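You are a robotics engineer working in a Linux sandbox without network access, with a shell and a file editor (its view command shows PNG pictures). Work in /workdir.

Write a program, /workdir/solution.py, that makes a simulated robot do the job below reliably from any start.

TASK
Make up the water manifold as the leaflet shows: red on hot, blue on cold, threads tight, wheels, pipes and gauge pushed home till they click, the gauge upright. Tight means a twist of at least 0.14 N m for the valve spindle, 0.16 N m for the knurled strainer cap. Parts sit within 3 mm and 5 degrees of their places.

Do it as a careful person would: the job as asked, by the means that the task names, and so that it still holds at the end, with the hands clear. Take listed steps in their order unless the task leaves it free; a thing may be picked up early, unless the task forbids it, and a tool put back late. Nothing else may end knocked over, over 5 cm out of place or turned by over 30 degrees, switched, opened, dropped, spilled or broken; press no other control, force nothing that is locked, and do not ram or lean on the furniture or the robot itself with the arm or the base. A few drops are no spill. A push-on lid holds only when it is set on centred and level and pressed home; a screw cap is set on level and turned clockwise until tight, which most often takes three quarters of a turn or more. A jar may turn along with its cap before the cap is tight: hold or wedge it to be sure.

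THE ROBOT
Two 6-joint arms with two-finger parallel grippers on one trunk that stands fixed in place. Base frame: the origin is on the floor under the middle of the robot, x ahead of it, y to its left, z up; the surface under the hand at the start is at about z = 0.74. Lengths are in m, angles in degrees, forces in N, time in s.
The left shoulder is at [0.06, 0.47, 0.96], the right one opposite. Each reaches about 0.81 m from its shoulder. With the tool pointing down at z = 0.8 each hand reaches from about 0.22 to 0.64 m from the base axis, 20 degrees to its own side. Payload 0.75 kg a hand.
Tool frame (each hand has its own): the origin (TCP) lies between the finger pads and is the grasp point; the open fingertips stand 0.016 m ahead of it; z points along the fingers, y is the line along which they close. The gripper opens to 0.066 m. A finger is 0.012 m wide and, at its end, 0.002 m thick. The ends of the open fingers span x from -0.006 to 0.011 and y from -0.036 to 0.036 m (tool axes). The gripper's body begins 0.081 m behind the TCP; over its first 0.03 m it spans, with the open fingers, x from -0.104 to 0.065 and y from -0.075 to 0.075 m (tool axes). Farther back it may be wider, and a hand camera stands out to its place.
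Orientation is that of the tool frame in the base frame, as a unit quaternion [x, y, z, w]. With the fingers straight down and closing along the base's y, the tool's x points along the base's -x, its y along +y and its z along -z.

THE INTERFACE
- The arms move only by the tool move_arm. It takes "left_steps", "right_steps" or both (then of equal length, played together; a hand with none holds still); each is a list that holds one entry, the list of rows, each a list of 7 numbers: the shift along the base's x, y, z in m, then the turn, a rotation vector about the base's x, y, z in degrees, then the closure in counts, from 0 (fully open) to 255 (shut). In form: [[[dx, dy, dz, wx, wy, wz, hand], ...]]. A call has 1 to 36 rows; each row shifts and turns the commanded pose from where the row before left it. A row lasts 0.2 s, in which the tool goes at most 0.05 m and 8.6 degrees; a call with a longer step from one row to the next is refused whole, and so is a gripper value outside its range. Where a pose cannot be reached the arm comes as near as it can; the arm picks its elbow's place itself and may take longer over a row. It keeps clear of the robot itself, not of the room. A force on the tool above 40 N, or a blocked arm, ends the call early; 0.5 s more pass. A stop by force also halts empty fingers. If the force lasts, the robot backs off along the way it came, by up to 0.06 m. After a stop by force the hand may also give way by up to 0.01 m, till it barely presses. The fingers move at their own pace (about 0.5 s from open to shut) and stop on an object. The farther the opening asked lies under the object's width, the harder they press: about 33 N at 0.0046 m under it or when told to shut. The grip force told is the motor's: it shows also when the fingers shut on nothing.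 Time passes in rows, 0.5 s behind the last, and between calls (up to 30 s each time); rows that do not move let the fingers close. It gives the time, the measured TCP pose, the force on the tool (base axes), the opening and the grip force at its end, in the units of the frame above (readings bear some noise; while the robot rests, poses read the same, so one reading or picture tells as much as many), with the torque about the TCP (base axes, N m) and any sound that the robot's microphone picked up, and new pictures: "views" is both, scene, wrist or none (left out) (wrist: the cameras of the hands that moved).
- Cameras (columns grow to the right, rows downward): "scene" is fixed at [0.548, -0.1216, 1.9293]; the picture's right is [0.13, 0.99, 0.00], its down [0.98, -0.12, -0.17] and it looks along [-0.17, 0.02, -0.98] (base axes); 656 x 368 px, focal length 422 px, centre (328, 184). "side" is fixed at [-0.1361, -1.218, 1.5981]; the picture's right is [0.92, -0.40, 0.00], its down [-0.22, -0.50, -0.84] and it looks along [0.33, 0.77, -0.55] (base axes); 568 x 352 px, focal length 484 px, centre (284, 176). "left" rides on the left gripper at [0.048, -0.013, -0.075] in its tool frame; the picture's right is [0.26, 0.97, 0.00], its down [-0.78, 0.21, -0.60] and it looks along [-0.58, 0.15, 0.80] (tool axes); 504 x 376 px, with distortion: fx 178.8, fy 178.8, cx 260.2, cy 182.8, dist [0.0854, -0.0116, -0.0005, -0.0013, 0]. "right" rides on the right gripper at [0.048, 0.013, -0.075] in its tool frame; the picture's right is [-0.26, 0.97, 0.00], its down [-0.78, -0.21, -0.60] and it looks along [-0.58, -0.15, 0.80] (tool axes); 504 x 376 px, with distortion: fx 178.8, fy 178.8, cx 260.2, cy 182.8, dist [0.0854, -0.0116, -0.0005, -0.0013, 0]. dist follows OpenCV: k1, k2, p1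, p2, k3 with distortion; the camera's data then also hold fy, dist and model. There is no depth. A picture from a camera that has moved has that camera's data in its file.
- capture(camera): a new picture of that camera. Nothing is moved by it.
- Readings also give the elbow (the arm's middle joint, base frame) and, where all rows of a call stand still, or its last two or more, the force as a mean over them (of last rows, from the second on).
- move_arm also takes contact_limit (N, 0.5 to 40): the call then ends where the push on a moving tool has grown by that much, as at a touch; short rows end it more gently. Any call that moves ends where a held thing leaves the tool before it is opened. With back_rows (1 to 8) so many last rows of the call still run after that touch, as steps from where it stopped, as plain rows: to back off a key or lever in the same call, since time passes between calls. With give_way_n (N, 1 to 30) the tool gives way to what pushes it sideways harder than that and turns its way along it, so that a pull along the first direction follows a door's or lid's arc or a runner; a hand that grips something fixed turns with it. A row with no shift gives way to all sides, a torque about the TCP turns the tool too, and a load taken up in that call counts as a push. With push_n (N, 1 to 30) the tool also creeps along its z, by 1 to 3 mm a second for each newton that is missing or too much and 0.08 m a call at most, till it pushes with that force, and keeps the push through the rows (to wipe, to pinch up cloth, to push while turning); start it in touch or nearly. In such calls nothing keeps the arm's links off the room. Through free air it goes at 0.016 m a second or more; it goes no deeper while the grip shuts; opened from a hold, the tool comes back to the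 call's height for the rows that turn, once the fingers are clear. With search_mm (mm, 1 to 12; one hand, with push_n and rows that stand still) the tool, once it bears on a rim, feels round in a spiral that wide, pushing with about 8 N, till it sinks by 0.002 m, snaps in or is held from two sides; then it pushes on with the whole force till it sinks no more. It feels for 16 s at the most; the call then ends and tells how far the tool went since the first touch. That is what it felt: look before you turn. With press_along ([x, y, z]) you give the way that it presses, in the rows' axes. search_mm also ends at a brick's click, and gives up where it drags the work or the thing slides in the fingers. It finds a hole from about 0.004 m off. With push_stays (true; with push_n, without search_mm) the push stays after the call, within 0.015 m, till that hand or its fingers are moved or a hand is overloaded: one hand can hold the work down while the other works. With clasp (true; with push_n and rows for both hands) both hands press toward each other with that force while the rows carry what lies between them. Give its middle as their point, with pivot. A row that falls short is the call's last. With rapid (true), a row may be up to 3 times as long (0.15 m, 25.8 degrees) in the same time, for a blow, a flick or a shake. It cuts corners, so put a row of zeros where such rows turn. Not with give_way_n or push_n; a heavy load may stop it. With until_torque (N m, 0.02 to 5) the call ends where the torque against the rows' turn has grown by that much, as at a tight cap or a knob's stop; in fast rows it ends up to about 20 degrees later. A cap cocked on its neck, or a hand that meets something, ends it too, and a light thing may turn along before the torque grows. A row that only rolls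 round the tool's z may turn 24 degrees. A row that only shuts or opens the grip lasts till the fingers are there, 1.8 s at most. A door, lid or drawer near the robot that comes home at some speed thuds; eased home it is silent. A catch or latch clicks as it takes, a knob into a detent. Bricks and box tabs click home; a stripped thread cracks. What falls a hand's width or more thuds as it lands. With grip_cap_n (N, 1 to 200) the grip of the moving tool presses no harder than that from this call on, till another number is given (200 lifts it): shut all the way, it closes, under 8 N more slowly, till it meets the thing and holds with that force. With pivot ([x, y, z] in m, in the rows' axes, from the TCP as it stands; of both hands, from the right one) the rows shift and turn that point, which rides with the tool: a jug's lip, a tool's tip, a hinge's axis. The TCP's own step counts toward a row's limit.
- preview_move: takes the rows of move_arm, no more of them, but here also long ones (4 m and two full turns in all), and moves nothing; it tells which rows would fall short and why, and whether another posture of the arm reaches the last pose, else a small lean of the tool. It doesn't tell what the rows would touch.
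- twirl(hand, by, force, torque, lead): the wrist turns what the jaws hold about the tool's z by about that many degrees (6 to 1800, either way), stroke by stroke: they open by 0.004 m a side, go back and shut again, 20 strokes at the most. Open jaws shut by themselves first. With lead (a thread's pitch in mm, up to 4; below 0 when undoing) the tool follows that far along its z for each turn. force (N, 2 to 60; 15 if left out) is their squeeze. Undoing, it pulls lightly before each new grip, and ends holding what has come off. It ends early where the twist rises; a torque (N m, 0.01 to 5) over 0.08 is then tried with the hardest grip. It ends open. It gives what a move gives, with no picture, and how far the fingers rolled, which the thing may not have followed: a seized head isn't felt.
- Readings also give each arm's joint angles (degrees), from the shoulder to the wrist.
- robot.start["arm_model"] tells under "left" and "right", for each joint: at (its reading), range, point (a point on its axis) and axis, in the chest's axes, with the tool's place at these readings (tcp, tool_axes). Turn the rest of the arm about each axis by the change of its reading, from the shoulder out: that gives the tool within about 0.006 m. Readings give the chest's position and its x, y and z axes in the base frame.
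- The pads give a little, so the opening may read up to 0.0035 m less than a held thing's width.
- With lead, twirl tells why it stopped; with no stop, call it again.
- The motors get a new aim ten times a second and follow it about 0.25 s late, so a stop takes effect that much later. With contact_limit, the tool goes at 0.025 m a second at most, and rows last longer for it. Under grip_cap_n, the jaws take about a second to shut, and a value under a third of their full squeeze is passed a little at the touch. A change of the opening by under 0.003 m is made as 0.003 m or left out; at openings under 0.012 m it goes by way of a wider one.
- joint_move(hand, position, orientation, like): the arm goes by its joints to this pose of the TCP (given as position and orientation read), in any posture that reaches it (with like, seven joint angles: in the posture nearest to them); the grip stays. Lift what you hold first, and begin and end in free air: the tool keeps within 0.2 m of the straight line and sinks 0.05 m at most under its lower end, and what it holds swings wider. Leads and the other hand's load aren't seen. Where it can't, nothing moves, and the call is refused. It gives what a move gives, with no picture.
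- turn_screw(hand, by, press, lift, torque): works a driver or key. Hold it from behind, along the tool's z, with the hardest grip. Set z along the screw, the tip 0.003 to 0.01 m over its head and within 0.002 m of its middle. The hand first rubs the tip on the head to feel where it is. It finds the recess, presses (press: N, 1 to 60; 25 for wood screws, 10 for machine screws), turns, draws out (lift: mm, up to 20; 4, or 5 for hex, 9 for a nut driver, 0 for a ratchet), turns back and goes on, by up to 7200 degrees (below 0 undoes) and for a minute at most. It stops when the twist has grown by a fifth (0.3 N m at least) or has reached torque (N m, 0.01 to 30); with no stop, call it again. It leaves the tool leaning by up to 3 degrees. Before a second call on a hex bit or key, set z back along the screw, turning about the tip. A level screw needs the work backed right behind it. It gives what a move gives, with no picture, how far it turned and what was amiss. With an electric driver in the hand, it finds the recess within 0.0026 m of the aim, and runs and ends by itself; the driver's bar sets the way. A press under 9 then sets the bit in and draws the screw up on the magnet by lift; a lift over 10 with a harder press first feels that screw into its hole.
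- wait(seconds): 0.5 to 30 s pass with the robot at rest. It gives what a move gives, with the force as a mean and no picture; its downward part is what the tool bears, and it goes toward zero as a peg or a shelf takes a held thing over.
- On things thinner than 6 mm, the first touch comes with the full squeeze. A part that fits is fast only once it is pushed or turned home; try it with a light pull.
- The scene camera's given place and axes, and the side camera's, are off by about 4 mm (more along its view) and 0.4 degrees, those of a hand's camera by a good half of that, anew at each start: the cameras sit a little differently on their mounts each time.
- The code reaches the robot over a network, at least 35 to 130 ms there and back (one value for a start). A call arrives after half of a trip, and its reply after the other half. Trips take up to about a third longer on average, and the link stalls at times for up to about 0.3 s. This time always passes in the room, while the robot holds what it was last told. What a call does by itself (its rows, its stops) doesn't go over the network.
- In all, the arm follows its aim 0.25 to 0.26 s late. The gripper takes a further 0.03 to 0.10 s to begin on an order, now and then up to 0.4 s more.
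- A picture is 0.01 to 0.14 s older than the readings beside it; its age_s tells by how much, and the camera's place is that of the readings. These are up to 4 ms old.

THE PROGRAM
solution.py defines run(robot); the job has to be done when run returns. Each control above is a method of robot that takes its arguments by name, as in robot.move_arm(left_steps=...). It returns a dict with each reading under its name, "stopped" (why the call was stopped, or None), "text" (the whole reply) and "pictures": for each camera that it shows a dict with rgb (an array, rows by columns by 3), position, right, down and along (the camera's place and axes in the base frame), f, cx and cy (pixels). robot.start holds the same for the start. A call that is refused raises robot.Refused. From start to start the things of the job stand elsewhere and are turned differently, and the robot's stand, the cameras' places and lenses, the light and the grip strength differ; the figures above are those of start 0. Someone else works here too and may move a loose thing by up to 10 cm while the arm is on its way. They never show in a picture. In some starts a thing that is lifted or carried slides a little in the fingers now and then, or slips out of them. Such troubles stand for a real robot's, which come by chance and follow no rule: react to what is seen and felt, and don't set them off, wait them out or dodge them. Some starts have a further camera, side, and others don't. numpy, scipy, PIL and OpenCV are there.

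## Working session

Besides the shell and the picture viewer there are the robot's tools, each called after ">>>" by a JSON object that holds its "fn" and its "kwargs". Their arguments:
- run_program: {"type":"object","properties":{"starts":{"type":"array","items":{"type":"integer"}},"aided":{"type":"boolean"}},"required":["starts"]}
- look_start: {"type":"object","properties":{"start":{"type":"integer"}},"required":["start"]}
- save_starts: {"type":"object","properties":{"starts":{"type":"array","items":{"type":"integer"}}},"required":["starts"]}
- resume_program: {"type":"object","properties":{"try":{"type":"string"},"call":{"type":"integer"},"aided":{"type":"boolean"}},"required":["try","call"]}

Start 0 reads:
t: 0.0
left_position: [0.362, 0.2099, 1.0565]
left_orientation: [0.001, 1.0, 0.003, -0.004]
left_ft_force: [0.5, 0.0, 1.2]
left_ft_torque: [0.01, 0.08, 0.0]
left_opening: 0.066
left_grasp_force: 0.0
left_joint angles: [40.7, 8.0, 0.0, 80.5, 0.0, 92.1, 40.6]
left_elbow: [0.1368, 0.4039, 1.2488]
right_position: [0.3264, -0.1378, 1.0327]
right_orientation: [-0.001, 1.0, -0.003, -0.004]
right_ft_force: [0.4, -0.3, 0.4]
right_ft_torque: [-0.03, 0.0, -0.01]
right_opening: 0.066
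right_grasp_force: 0.1
right_joint angles: [51.3, 13.5, 0.0, 77.6, 0.1, 89.5, 51.1]
right_elbow: [0.14, -0.37, 1.238]
chest position: [-0.0, 0.0001, 0.9599]
chest axes: [[1.0, -0.0002, 0.0], [0.0002, 1.0, 0.0], [0.0, 0.0, 1.0]]
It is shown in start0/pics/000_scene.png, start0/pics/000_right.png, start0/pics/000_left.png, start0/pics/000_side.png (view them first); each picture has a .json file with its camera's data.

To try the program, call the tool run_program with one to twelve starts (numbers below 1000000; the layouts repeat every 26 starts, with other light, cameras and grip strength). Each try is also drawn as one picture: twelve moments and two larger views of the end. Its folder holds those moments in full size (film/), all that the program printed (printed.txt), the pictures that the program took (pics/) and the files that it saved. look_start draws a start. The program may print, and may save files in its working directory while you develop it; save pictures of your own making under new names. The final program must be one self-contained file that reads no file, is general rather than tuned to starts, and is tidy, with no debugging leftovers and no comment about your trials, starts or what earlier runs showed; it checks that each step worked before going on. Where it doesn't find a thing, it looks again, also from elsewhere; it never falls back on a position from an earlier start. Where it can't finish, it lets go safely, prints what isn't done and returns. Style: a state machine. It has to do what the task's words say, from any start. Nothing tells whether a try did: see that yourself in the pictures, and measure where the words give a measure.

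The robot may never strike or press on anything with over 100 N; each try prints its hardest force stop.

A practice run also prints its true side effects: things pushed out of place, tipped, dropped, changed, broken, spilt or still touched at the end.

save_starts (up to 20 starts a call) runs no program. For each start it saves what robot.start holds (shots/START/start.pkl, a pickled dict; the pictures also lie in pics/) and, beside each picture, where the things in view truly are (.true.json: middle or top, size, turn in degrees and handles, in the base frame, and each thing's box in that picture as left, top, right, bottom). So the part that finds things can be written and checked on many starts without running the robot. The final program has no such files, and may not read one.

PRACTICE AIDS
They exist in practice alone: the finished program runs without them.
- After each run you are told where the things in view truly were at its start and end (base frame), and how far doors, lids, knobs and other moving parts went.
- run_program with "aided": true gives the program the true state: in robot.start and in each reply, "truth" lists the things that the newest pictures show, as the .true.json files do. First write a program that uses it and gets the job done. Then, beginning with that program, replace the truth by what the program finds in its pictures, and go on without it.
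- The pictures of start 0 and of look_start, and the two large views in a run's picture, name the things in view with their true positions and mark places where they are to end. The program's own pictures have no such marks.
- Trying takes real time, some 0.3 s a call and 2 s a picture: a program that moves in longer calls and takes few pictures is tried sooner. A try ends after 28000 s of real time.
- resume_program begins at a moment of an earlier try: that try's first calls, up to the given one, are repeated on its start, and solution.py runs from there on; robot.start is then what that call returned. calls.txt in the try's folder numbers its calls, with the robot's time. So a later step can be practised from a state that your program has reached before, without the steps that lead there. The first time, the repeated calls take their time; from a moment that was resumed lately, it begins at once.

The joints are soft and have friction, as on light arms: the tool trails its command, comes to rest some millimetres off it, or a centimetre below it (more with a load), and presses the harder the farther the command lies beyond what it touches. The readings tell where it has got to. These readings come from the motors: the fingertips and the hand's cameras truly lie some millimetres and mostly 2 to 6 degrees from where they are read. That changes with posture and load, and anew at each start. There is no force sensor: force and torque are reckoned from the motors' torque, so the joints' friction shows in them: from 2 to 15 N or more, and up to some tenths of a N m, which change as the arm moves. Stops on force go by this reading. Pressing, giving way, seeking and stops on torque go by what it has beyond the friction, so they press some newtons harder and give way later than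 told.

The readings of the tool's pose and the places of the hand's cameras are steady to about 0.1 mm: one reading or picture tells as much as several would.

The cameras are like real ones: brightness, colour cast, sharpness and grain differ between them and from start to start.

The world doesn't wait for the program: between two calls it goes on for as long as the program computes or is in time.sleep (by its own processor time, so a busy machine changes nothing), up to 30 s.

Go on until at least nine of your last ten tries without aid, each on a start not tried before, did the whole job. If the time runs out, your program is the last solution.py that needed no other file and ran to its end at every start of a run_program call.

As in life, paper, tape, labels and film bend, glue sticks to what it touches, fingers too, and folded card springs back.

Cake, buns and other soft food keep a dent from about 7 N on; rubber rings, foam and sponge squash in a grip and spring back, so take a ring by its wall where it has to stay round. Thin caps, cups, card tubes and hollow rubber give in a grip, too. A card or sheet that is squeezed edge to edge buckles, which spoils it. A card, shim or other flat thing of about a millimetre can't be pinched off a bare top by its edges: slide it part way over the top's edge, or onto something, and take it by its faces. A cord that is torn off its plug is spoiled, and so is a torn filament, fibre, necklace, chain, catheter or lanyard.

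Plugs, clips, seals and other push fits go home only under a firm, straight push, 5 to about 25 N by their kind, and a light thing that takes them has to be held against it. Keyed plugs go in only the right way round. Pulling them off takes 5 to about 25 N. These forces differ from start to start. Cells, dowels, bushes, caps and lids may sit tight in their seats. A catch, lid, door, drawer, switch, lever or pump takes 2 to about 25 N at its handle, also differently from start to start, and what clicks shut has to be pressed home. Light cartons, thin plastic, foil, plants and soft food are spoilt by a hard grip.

```bash
cd /workdir; ls -laR . | head -60; nproc; free -g; python3 -c "import sys, numpy, scipy, cv2, PIL; print(sys.version, numpy.__version__, scipy.__version__, cv2.__version__, PIL.__version__)"; pip list 2>/dev/null
```

```text
.:
total 16
drwxr-xr-x  4 agent agent 4096 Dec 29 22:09 .
drwxr-xr-x 22 root  root  4096 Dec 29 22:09 ..
drwxr-xr-x  2 agent agent 4096 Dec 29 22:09 pics
drwxr-xr-x  3 agent agent 4096 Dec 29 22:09 start0

./pics:
total 8
drwxr-xr-x 2 agent agent 4096 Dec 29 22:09 .
drwxr-xr-x 4 agent agent 4096 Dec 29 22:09 ..

./start0:
total 12
drwxr-xr-x 3 agent agent 4096 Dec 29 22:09 .
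drwxr-xr-x 4 agent agent 4096 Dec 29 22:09 ..
drwxr-xr-x 2 agent agent 4096 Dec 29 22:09 pics

./start0/pics:
total 1320
drwxr-xr-x 2 agent agent   4096 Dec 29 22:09 .
drwxr-xr-x 3 agent agent   4096 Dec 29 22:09 ..
-rw-r--r-- 1 agent agent    276 Jan  1  1970 000_left.json
-rw-r--r-- 1 agent agent 255369 Jan  1  1970 000_left.png
-rw-r--r-- 1 agent agent    276 Jan  1  1970 000_right.json
-rw-r--r-- 1 agent agent 282487 Jan  1  1970 000_right.png
-rw-r--r-- 1 agent agent    194 Jan  1  1970 000_scene.json
-rw-r--r-- 1 agent agent 403302 Jan  1  1970 000_scene.png
-rw-r--r-- 1 agent agent    199 Jan  1  1970 000_side.json
-rw-r--r-- 1 agent agent 379381 Jan  1  1970 000_side.png
2
               total        used        free      shared  buff/cache   available
Mem:               3           0           3           0           0           3
Swap:              0           0           0
3.13.15 (main, Aug  5 2026, 12:25:43) [GCC 15.3.0] 2.3.5 1.16.1 4.12.0 12.3.0
```

View /workdir/start0/pics/000_scene.png

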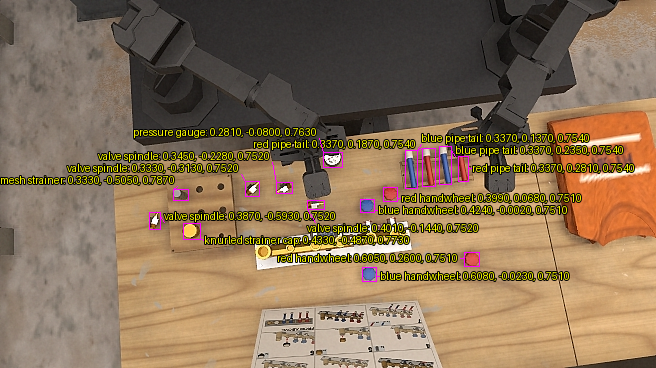

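View /workdir/start0/pics/000_right.png

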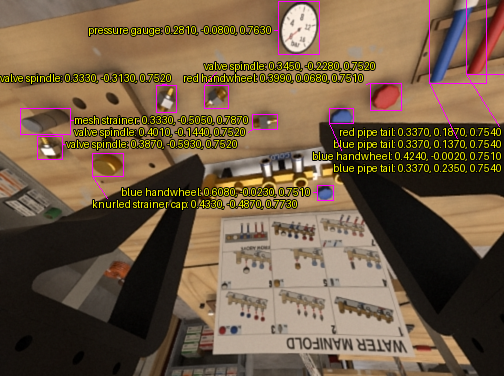

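View /workdir/start0/pics/000_left.png

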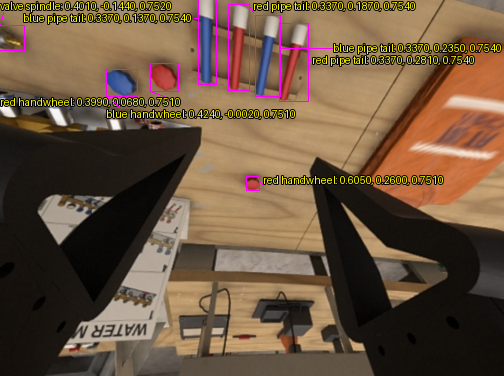

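View /workdir/start0/pics/000_side.png

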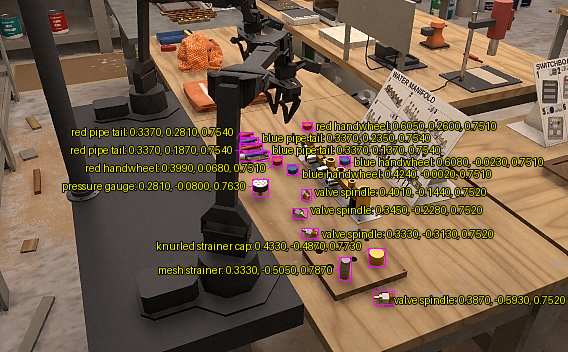

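>>> {"fn": "save_starts", "kwargs": {"starts": [0,1,2,3,4,5,6,7,8,9,10,11,12]}}

```text
shots/0: start.pkl, pics/000_scene.true.json, pics/000_right.true.json, pics/000_left.true.json, pics/000_side.true.json
shots/1: start.pkl, pics/000_scene.true.json, pics/000_right.true.json, pics/000_left.true.json, pics/000_side.true.json
shots/2: start.pkl, pics/000_scene.true.json, pics/000_right.true.json, pics/000_left.true.json, pics/000_side.true.json
shots/3: start.pkl, pics/000_scene.true.json, pics/000_right.true.json, pics/000_left.true.json, pics/000_side.true.json
shots/4: start.pkl, pics/000_scene.true.json, pics/000_right.true.json, pics/000_left.true.json, pics/000_side.true.json
shots/5: start.pkl, pics/000_scene.true.json, pics/000_right.true.json, pics/000_left.true.json, pics/000_side.true.json
shots/6: start.pkl, pics/000_scene.true.json, pics/000_right.true.json, pics/000_left.true.json, pics/000_side.true.json
shots/7: start.pkl, pics/000_scene.true.json, pics/000_right.true.json, pics/000_left.true.json, pics/000_side.true.json
shots/8: start.pkl, pics/000_scene.true.json, pics/000_right.true.json, pics/000_left.true.json, pics/000_side.true.json
shots/9: start.pkl, pics/000_scene.true.json, pics/000_right.true.json, pics/000_left.true.json, pics/000_side.true.json
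shots/10: start.pkl, pics/000_scene.true.json, pics/000_right.true.json, pics/000_left.true.json, pics/000_side.true.json
shots/11: start.pkl, pics/000_scene.true.json, pics/000_right.true.json, pics/000_left.true.json, pics/000_side.true.json
shots/12: start.pkl, pics/000_scene.true.json, pics/000_right.true.json, pics/000_left.true.json, pics/000_side.true.json
```

```bash
cd /workdir; cat start0/pics/*.json; ls -R shots | head -40; which gcc g++ cc clang; python3 -c "import mujoco" ; python3 -c "import matplotlib"; python3 -c "import torch"; python3 -c "import numba"; python3 -c "import sklearn"; ls $(python3 -c "import site; print(site.getsitepackages()[0])")
```

```text
{"position": [0.3142, 0.1969, 1.131], "right": [-0.2555, 0.9668, 0.0091], "down": [0.781, 0.2008, 0.5913], "along": [0.5698, 0.1582, -0.8064], "f": 178.8, "cx": 260.2, "cy": 182.8, "fy": 178.8, "dist": [0.0854, -0.0116, -0.0005, -0.0013, 0], "model": "radial", "age_s": 0.113}{"position": [0.2794, -0.125, 1.109], "right": [0.254, 0.9672, -0.009], "down": [0.7807, -0.1995, 0.5922], "along": [0.571, -0.1575, -0.8057], "f": 178.8, "cx": 260.2, "cy": 182.8, "fy": 178.8, "dist": [0.0854, -0.0116, -0.0005, -0.0013, 0], "model": "radial", "age_s": 0.116}{"position": [0.548, -0.1216, 1.9293], "right": [0.126, 0.992, 0.0], "down": [0.9767, -0.1241, -0.1748], "along": [-0.1734, 0.022, -0.9846], "f": 422.2, "cx": 328.0, "cy": 184.0, "age_s": 0.112}{"position": [-0.1361, -1.218, 1.5981], "right": [0.9169, -0.3991, 0.0], "down": [-0.2192, -0.5037, -0.8356], "along": [0.3335, 0.7662, -0.5493], "f": 483.6, "cx": 284.0, "cy": 176.0, "age_s": 0.105}shots:
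0
1
10
11
12
2
3
4
5
6
7
8
9

shots/0:
pics
start.pkl

shots/0/pics:
000_left.json
000_left.png
000_left.true.json
000_right.json
000_right.png
000_right.true.json
000_scene.json
000_scene.png
000_scene.true.json
000_side.json
000_side.png
000_side.true.json

shots/1:
pics
start.pkl

shots/1/pics:
000_left.json
000_left.png
OpenGL
PIL
__pycache__
absl
absl_py-2.2.2.dist-info
etils
etils-1.12.0.dist-info
fsspec
fsspec-2024.12.0.dist-info
glfw
glfw-2.10.0.dist-info
importlib_resources
importlib_resources-6.4.4.dist-info
mujoco
mujoco-3.10.0.dist-info
mujoco.libs
numpy
numpy-2.3.5.dist-info
numpy.libs
pillow-12.3.0.dist-info
pillow.libs
pyopengl-3.1.10.dist-info
scipy
scipy-1.16.1.dist-info
scipy.libs
typing_extensions-4.15.0.dist-info
typing_extensions.py
zipp
zipp-3.21.0.dist-infowhich: no gcc in (/usr/local/sbin:/usr/local/bin:/usr/sbin:/usr/bin:/sbin:/bin)
which: no g++ in (/usr/local/sbin:/usr/local/bin:/usr/sbin:/usr/bin:/sbin:/bin)
which: no cc in (/usr/local/sbin:/usr/local/bin:/usr/sbin:/usr/bin:/sbin:/bin)
which: no clang in (/usr/local/sbin:/usr/local/bin:/usr/sbin:/usr/bin:/sbin:/bin)
Traceback (most recent call last):
  File "<string>", line 1, in <module>
    import matplotlib
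ModuleNotFoundError: No module named 'matplotlib'
Traceback (most recent call last):
  File "<string>", line 1, in <module>
    import torch
ModuleNotFoundError: No module named 'torch'
Traceback (most recent call last):
  File "<string>", line 1, in <module>
    import numba
ModuleNotFoundError: No module named 'numba'
Traceback (most recent call last):
  File "<string>", line 1, in <module>
    import sklearn
ModuleNotFoundError: No module named 'sklearn'
```

```bash
cd /workdir; cat shots/0/pics/000_scene.true.json; echo; python3 -c "
import pickle
s=pickle.load(open('shots/0/start.pkl','rb'))
for k,v in s.items():
    if k=='pictures':
        for c,p in v.items(): print(c,{kk:(vv if kk!='rgb' else vv.shape) for kk,vv in p.items()})
    else: print(k,':',v)
"
```

```text
{"time_s": 0.0, "things": [{"name": "mesh strainer", "centre": [0.333, -0.505, 0.787], "size": [0.023, 0.023, 0.055], "yaw": -75.0, "tilt": 0, "foot_top_z": [0.76, 0.815], "box": [173, 189, 188, 200]}, {"name": "valve spindle", "centre": [0.387, -0.593, 0.752], "size": [0.028, 0.024, 0.046], "yaw": -112.0, "tilt": 90, "foot_top_z": [0.74, 0.764], "box": [149, 212, 160, 229]}, {"name": "red handwheel", "centre": [0.399, 0.068, 0.751], "size": [0.038, 0.038, 0.022], "yaw": 72.0, "tilt": 0, "foot_top_z": [0.74, 0.762], "box": [383, 187, 397, 201]}, {"name": "red pipe tail", "centre": [0.337, 0.187, 0.754], "size": [0.021, 0.021, 0.106], "yaw": -90.0, "tilt": 90, "foot_top_z": [0.742, 0.766], "box": [422, 148, 435, 186]}, {"name": "valve spindle", "centre": [0.333, -0.313, 0.752], "size": [0.028, 0.024, 0.046], "yaw": -141.0, "tilt": 90, "foot_top_z": [0.74, 0.764], "box": [245, 181, 259, 196]}, {"name": "red handwheel", "centre": [0.605, 0.26, 0.751], "size": [0.038, 0.038, 0.022], "yaw": -49.0, "tilt":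 0, "foot_top_z": [0.74, 0.762], "box": [464, 252, 479, 266]}, {"name": "red pipe tail", "centre": [0.337, 0.281, 0.754], "size": [0.021, 0.021, 0.106], "yaw": -90.0, "tilt": 90, "foot_top_z": [0.742, 0.766], "box": [458, 156, 468, 181]}, {"name": "valve spindle", "centre": [0.345, -0.228, 0.752], "size": [0.028, 0.024, 0.046], "yaw": 23.0, "tilt": 90, "foot_top_z": [0.74, 0.764], "box": [276, 182, 292, 193]}, {"name": "blue handwheel", "centre": [0.608, -0.023, 0.751], "size": [0.038, 0.038, 0.022], "yaw": -150.0, "tilt": 0, "foot_top_z": [0.74, 0.762], "box": [362, 267, 376, 281]}, {"name": "blue pipe tail", "centre": [0.337, 0.137, 0.754], "size": [0.021, 0.021, 0.106], "yaw": -90.0, "tilt": 90, "foot_top_z": [0.742, 0.766], "box": [405, 150, 417, 188]}, {"name": "valve spindle", "centre": [0.401, -0.144, 0.752], "size": [0.028, 0.024, 0.046], "yaw": 178.0, "tilt": 90, "foot_top_z": [0.74, 0.764], "box": [307, 200, 324, 209]}, {"name": "blue handwheel", "centre": [0.424, -0.002, 0.751], "size": [0.038, 0.038, 0.022], "yaw": 32.0, "tilt": 0, "foot_top_z": [0.74, 0.762], "box": [360, 199, 374, 212]}, {"name": "blue pipe tail", "centre": [0.337, 0.235, 0.754], "size": [0.021, 0.021, 0.106], "yaw": -90.0, "tilt": 90, "foot_top_z": [0.742, 0.766], "box": [439, 146, 451, 184]}, {"name": "knurled strainer cap", "centre": [0.433, -0.487, 0.773], "size": [0.04, 0.04, 0.026], "yaw": -116.0, "tilt": 0, "foot_top_z": [0.76, 0.786], "box": [183, 223, 200, 239]}, {"name": "pressure gauge", "centre": [0.281, -0.08, 0.763], "size": [0.05, 0.05, 0.046], "yaw": 68.0, "tilt": 0, "foot_top_z": [0.74, 0.786], "box": [323, 152, 342, 167]}]}
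stopped : None
text : t: 0.0
left_position: [0.362, 0.2099, 1.0565]
left_orientation: [0.001, 1.0, 0.003, -0.004]
left_ft_force: [0.5, 0.0, 1.2]
left_ft_torque: [0.01, 0.08, 0.0]
left_opening: 0.066
left_grasp_force: 0.0
left_joint angles: [40.7, 8.0, 0.0, 80.5, 0.0, 92.1, 40.6]
left_elbow: [0.1368, 0.4039, 1.2488]
right_position: [0.3264, -0.1378, 1.0327]
right_orientation: [-0.001, 1.0, -0.003, -0.004]
right_ft_force: [0.4, -0.3, 0.4]
right_ft_torque: [-0.03, 0.0, -0.01]
right_opening: 0.066
right_grasp_force: 0.1
right_joint angles: [51.3, 13.5, 0.0, 77.6, 0.1, 89.5, 51.1]
right_elbow: [0.14, -0.37, 1.238]
chest position: [-0.0, 0.0001, 0.9599]
chest axes: [[1.0, -0.0002, 0.0], [0.0002, 1.0, 0.0], [0.0, 0.0, 1.0]]
t : 0.0
left_position : [0.362, 0.2099, 1.0565]
left_orientation : [0.001, 1.0, 0.003, -0.004]
left_ft_force : [0.5, 0.0, 1.2]
left_ft_torque : [0.01, 0.08, 0.0]
left_opening : 0.066
left_grasp_force : 0.0
left_joint angles : [40.7, 8.0, 0.0, 80.5, 0.0, 92.1, 40.6]
left_elbow : [0.1368, 0.4039, 1.2488]
right_position : [0.3264, -0.1378, 1.0327]
right_orientation : [-0.001, 1.0, -0.003, -0.004]
right_ft_force : [0.4, -0.3, 0.4]
right_ft_torque : [-0.03, 0.0, -0.01]
right_opening : 0.066
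right_grasp_force : 0.1
right_joint angles : [51.3, 13.5, 0.0, 77.6, 0.1, 89.5, 51.1]
right_elbow : [0.14, -0.37, 1.238]
chest position : [-0.0, 0.0001, 0.9599]
chest axes : [[1.0, -0.0002, 0.0], [0.0002, 1.0, 0.0], [0.0, 0.0, 1.0]]
scene {'position': array([ 0.548 , -0.1216,  1.9293]), 'right': array([0.126, 0.992, 0.   ]), 'down': array([ 0.9767, -0.1241, -0.1748]), 'along': array([-0.1734,  0.022 , -0.9846]), 'f': 422.2, 'cx': 328.0, 'cy': 184.0, 'age_s': 0.112, 'rgb': (368, 656, 3)}
right {'position': array([ 0.2794, -0.125 ,  1.109 ]), 'right': array([ 0.254 ,  0.9672, -0.009 ]), 'down': array([ 0.7807, -0.1995,  0.5922]), 'along': array([ 0.571 , -0.1575, -0.8057]), 'f': 178.8, 'cx': 260.2, 'cy': 182.8, 'fy': 178.8, 'dist': array([ 0.0854, -0.0116, -0.0005, -0.0013,  0.    ]), 'model': 'radial', 'age_s': 0.116, 'rgb': (376, 504, 3)}
left {'position': array([0.3142, 0.1969, 1.131 ]), 'right': array([-0.2555,  0.9668,  0.0091]), 'down': array([0.781 , 0.2008, 0.5913]), 'along': array([ 0.5698,  0.1582, -0.8064]), 'f': 178.8, 'cx': 260.2, 'cy': 182.8, 'fy': 178.8, 'dist': array([ 0.0854, -0.0116, -0.0005, -0.0013,  0.    ]), 'model': 'radial', 'age_s': 0.113, 'rgb': (376, 504, 3)}
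side {'position': array([-0.1361, -1.218 ,  1.5981]), 'right': array([ 0.9169, -0.3991,  0.    ]), 'down': array([-0.2192, -0.5037, -0.8356]), 'along': array([ 0.3335,  0.7662, -0.5493]), 'f': 483.6, 'cx': 284.0, 'cy': 176.0, 'age_s': 0.105, 'rgb': (352, 568, 3)}
arm_model : {'left': {'at': [40.74, 8.05, 0.0, 80.52, 0.0, 92.12, 40.63], 'range': [[-175.0, 175.0], [-104.0, 70.0], [0.0, 0.0], [2.0, 178.0], [-175.0, 175.0], [-105.0, 126.0], [-175.0, 175.0]], 'point': [[0.06, 0.47, -0.048], [0.06, 0.47, 0.0], [0.06, 0.47, 0.0], [0.1365, 0.4041, 0.2887], [0.288, 0.2736, 0.2937], [0.3637, 0.2084, 0.2962], [0.3628, 0.2092, 0.1915]], 'axis': [[0.0, 0.0, -1.0], [0.6526, 0.7577, 0.0], [0.0, 0.0, 0.0], [0.6526, 0.7577, 0.0], [-0.7575, 0.6524, -0.0249], [0.6526, 0.7577, 0.0], [0.0091, -0.0078, 0.9999]], 'slides': [False, False, False, False, False, False, False], 'tcp': [0.362, 0.21, 0.0965], 'tool_axes': [[-1.0, 0.0011, 0.0083], [0.0011, 1.0, 0.0078], [-0.0083, 0.0078, -0.9999]]}, 'right': {'at': [51.26, 13.49, 0.0, 77.55, 0.11, 89.52, 51.13], 'range': [[-175.0, 175.0], [-104.0, 70.0], [0.0, 0.0], [2.0, 178.0], [-175.0, 175.0], [-105.0, 126.0], [-175.0, 175.0]], 'point': [[0.06, -0.47, -0.0481], [0.06, -0.47, 0.0], [0.06, -0.47, 0.0], [0.14, -0.3703, 0.2778], [0.2652, -0.2143, 0.2742], [0.3277, -0.1363, 0.2724], [0.3269, -0.137, 0.1677]], 'axis': [[0.0, 0.0, 1.0], [-0.78, 0.6258, 0.0], [0.0, 0.0, 0.0], [-0.78, 0.6258, 0.0], [0.6257, 0.7799, -0.0181], [-0.78, 0.6258, 0.002], [-0.0076, -0.0064, -1.0]], 'slides': [False, False, False, False, False, False, False], 'tcp': [0.3263, -0.1376, 0.0727], 'tool_axes': [[-1.0, -0.0014, 0.0069], [-0.0014, 1.0, -0.0064], [-0.0068, -0.0064, -1.0]]}}
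```

>>> {"fn": "save_starts", "kwargs": {"starts": [13,14,15,16,17,18,19,20,21,22,23,24,25]}}

```text
shots/13: start.pkl, pics/000_scene.true.json, pics/000_right.true.json, pics/000_left.true.json, pics/000_side.true.json
shots/14: start.pkl, pics/000_scene.true.json, pics/000_right.true.json, pics/000_left.true.json, pics/000_side.true.json
shots/15: start.pkl, pics/000_scene.true.json, pics/000_right.true.json, pics/000_left.true.json, pics/000_side.true.json
shots/16: start.pkl, pics/000_scene.true.json, pics/000_right.true.json, pics/000_left.true.json, pics/000_side.true.json
shots/17: start.pkl, pics/000_scene.true.json, pics/000_right.true.json, pics/000_left.true.json, pics/000_side.true.json
shots/18: start.pkl, pics/000_scene.true.json, pics/000_right.true.json, pics/000_left.true.json, pics/000_side.true.json
shots/19: start.pkl, pics/000_scene.true.json, pics/000_right.true.json, pics/000_left.true.json, pics/000_side.true.json
shots/20: start.pkl, pics/000_scene.true.json, pics/000_right.true.json, pics/000_left.true.json, pics/000_side.true.json
shots/21: start.pkl, pics/000_scene.true.json, pics/000_right.true.json, pics/000_left.true.json, pics/000_side.true.json
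shots/22: start.pkl, pics/000_scene.true.json, pics/000_right.true.json, pics/000_left.true.json, pics/000_side.true.json
shots/23: start.pkl, pics/000_scene.true.json, pics/000_right.true.json, pics/000_left.true.json, pics/000_side.true.json
shots/24: start.pkl, pics/000_scene.true.json, pics/000_right.true.json, pics/000_left.true.json, pics/000_side.true.json
shots/25: start.pkl, pics/000_scene.true.json, pics/000_right.true.json, pics/000_left.true.json, pics/000_side.true.json
```

```bash
cd /workdir; mkdir -p dev v; cat > dev/util.py <<'E'
import numpy as np, cv2, pickle, json, glob, os
from PIL import Image, ImageDraw
def up(path, out, s=3, box=None):
    im=Image.open(path).convert('RGB')
    if box: im=im.crop(box)
    im=im.resize((int(im.width*s),int(im.height*s)),Image.LANCZOS); im.save(out)
def grid(ims, cols, out=None, labels=None):
    ims=[Image.fromarray(i) if isinstance(i,np.ndarray) else (Image.open(i).convert('RGB') if isinstance(i,str) else i) for i in ims]
    w=max(i.width for i in ims); h=max(i.height for i in ims)
    rows=(len(ims)+cols-1)//cols
    G=Image.new('RGB',(w*cols,h*rows))
    d=ImageDraw.Draw(G)
    for k,i in enumerate(ims):
        G.paste(i,((k%cols)*w,(k//cols)*h))
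        if labels: d.text(((k%cols)*w+3,(k//cols)*h+3),str(labels[k]),fill=(255,255,0))
    if out: G.save(out)
    return G
E
cd dev; python3 -c "
from util import *
up('../shots/0/pics/000_scene.png','../v/a.png',4,(130,120,500,368))
up('../shots/0/pics/000_right.png','../v/b.png',3)
up('../shots/0/pics/000_side.png','../v/c.png',4,(200,50,520,330))
"
```

```text
(no output)
```

View /workdir/v/a.png

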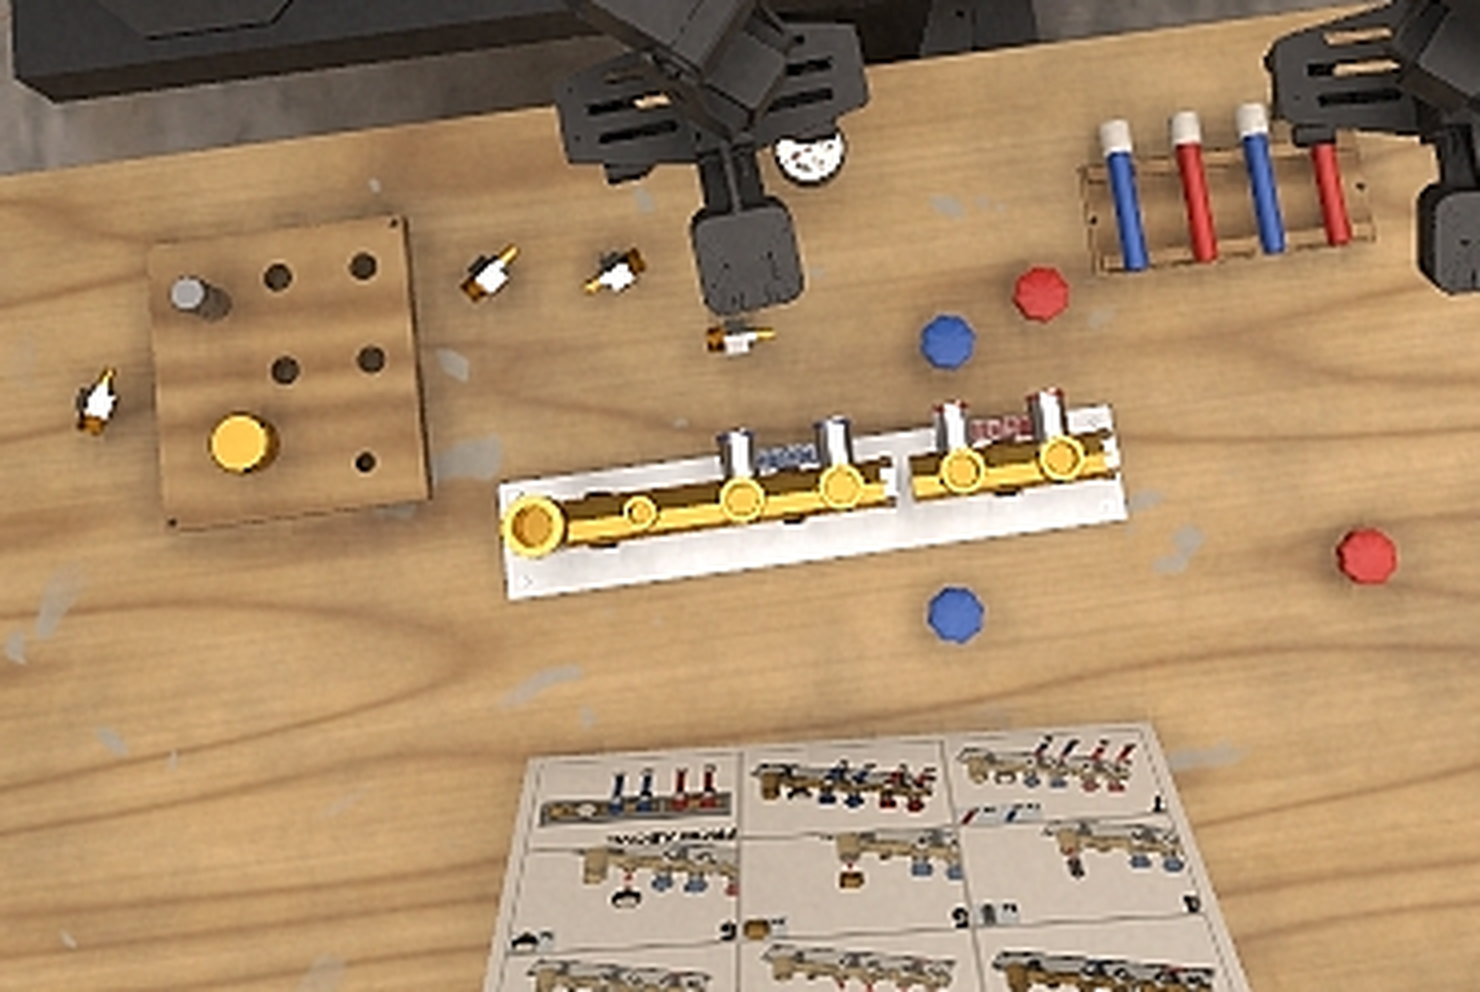

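View /workdir/v/b.png

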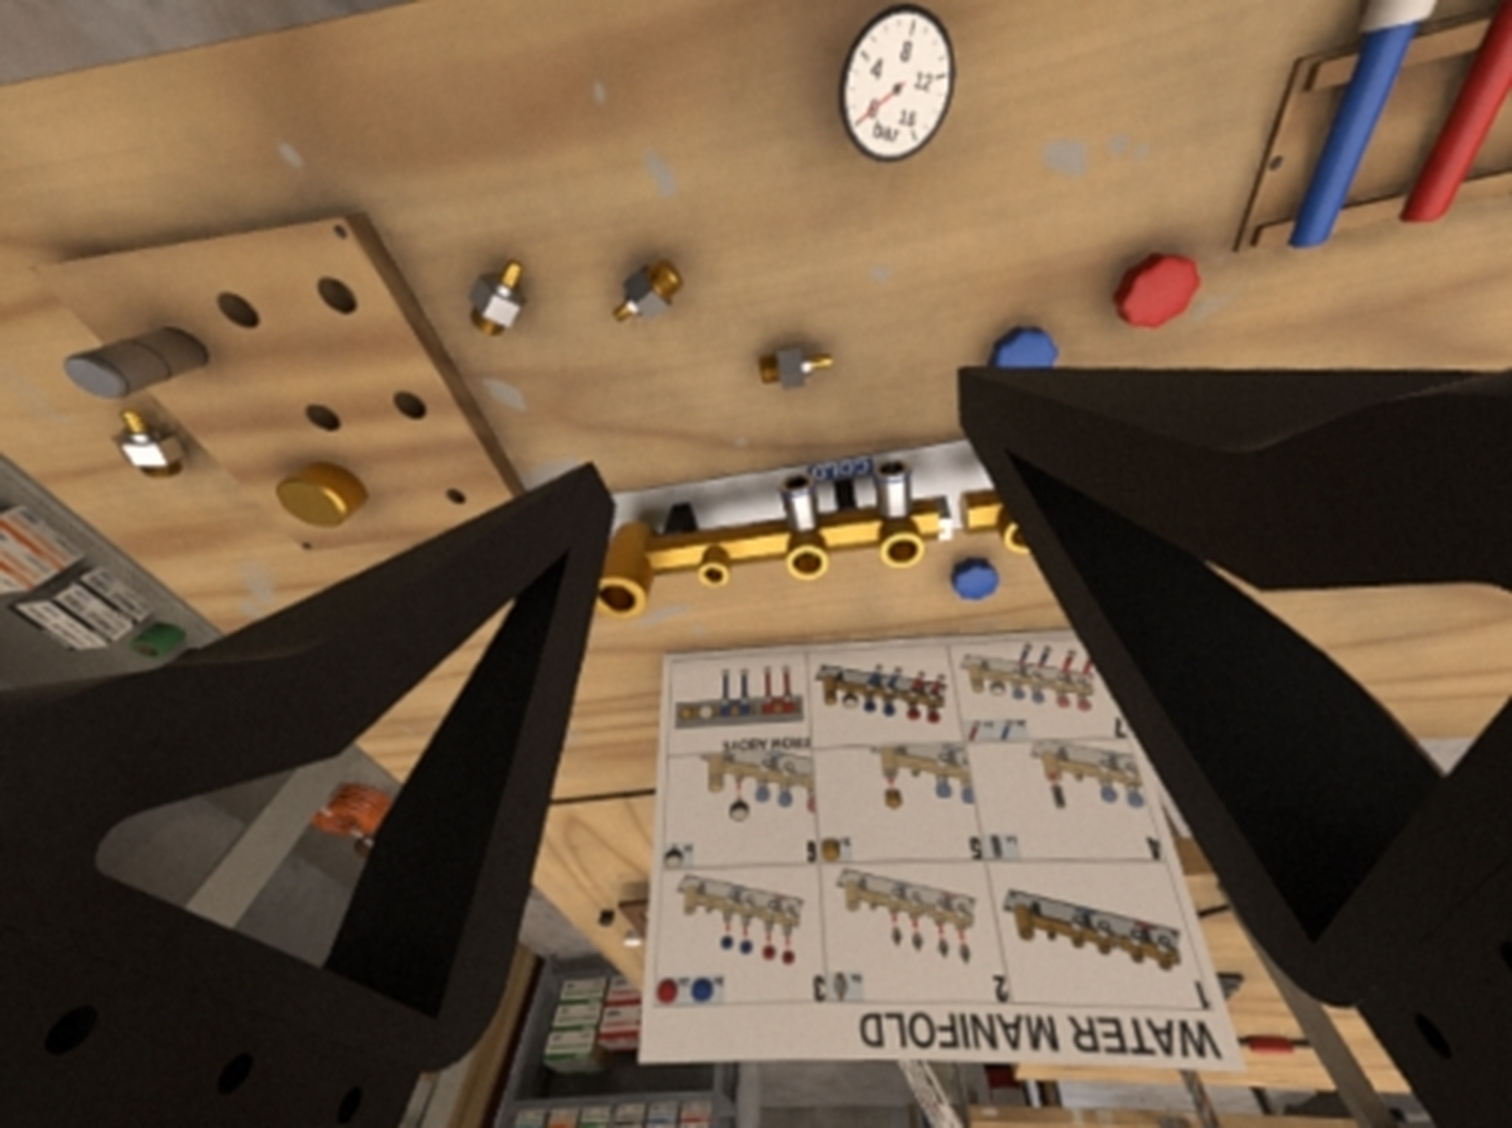

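View /workdir/v/c.png

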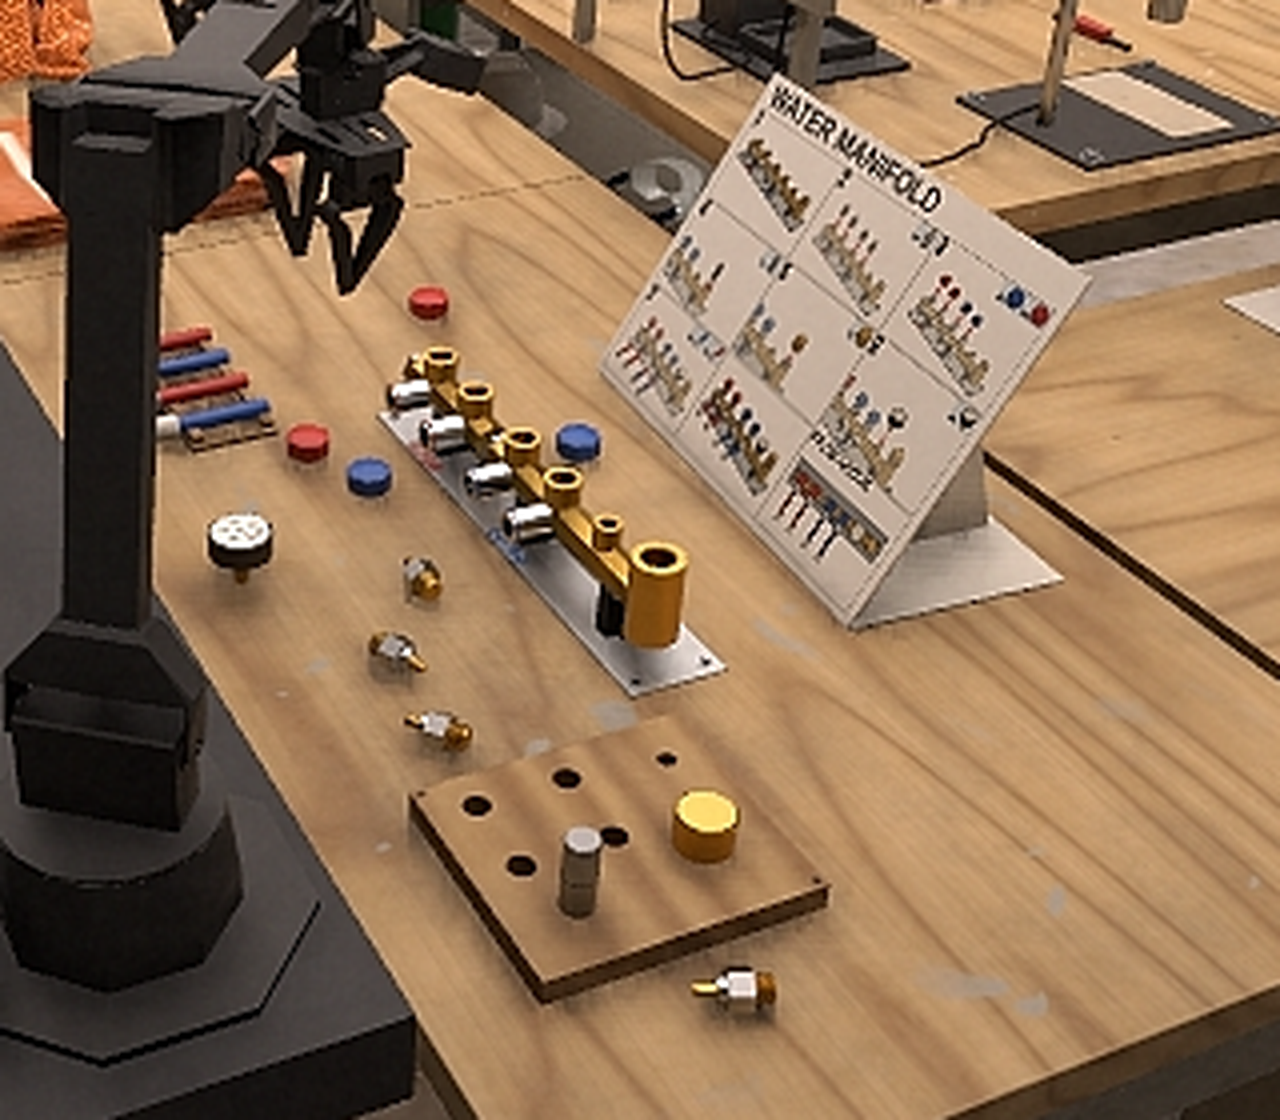

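```bash
cd /workdir/dev; python3 -c "
from util import *
for g in range(3):
    ids=list(range(g*9,min(26,g*9+9)))
    grid([f'../shots/{i}/pics/000_scene.png' for i in ids],3,f'../v/g{g}.png',ids)
"; for i in $(seq 0 25); do echo -n "$i: "; ls ../shots/$i/pics/*.png | xargs -n1 basename | tr '\n' ' '; echo; done
```

```text
0: 000_left.png 000_right.png 000_scene.png 000_side.png 
1: 000_left.png 000_right.png 000_scene.png 000_side.png 
2: 000_left.png 000_right.png 000_scene.png 000_side.png 
3: 000_left.png 000_right.png 000_scene.png 000_side.png 
4: 000_left.png 000_right.png 000_scene.png 000_side.png 
5: 000_left.png 000_right.png 000_scene.png 000_side.png 
6: 000_left.png 000_right.png 000_scene.png 000_side.png 
7: 000_left.png 000_right.png 000_scene.png 000_side.png 
8: 000_left.png 000_right.png 000_scene.png 000_side.png 
9: 000_left.png 000_right.png 000_scene.png 000_side.png 
10: 000_left.png 000_right.png 000_scene.png 000_side.png 
11: 000_left.png 000_right.png 000_scene.png 000_side.png 
12: 000_left.png 000_right.png 000_scene.png 000_side.png 
13: 000_left.png 000_right.png 000_scene.png 000_side.png 
14: 000_left.png 000_right.png 000_scene.png 000_side.png 
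15: 000_left.png 000_right.png 000_scene.png 000_side.png 
16: 000_left.png 000_right.png 000_scene.png 000_side.png 
17: 000_left.png 000_right.png 000_scene.png 000_side.png 
18: 000_left.png 000_right.png 000_scene.png 000_side.png 
19: 000_left.png 000_right.png 000_scene.png 000_side.png 
20: 000_left.png 000_right.png 000_scene.png 000_side.png 
21: 000_left.png 000_right.png 000_scene.png 000_side.png 
22: 000_left.png 000_right.png 000_scene.png 000_side.png 
23: 000_left.png 000_right.png 000_scene.png 000_side.png 
24: 000_left.png 000_right.png 000_scene.png 000_side.png 
25: 000_left.png 000_right.png 000_scene.png 000_side.png 
```

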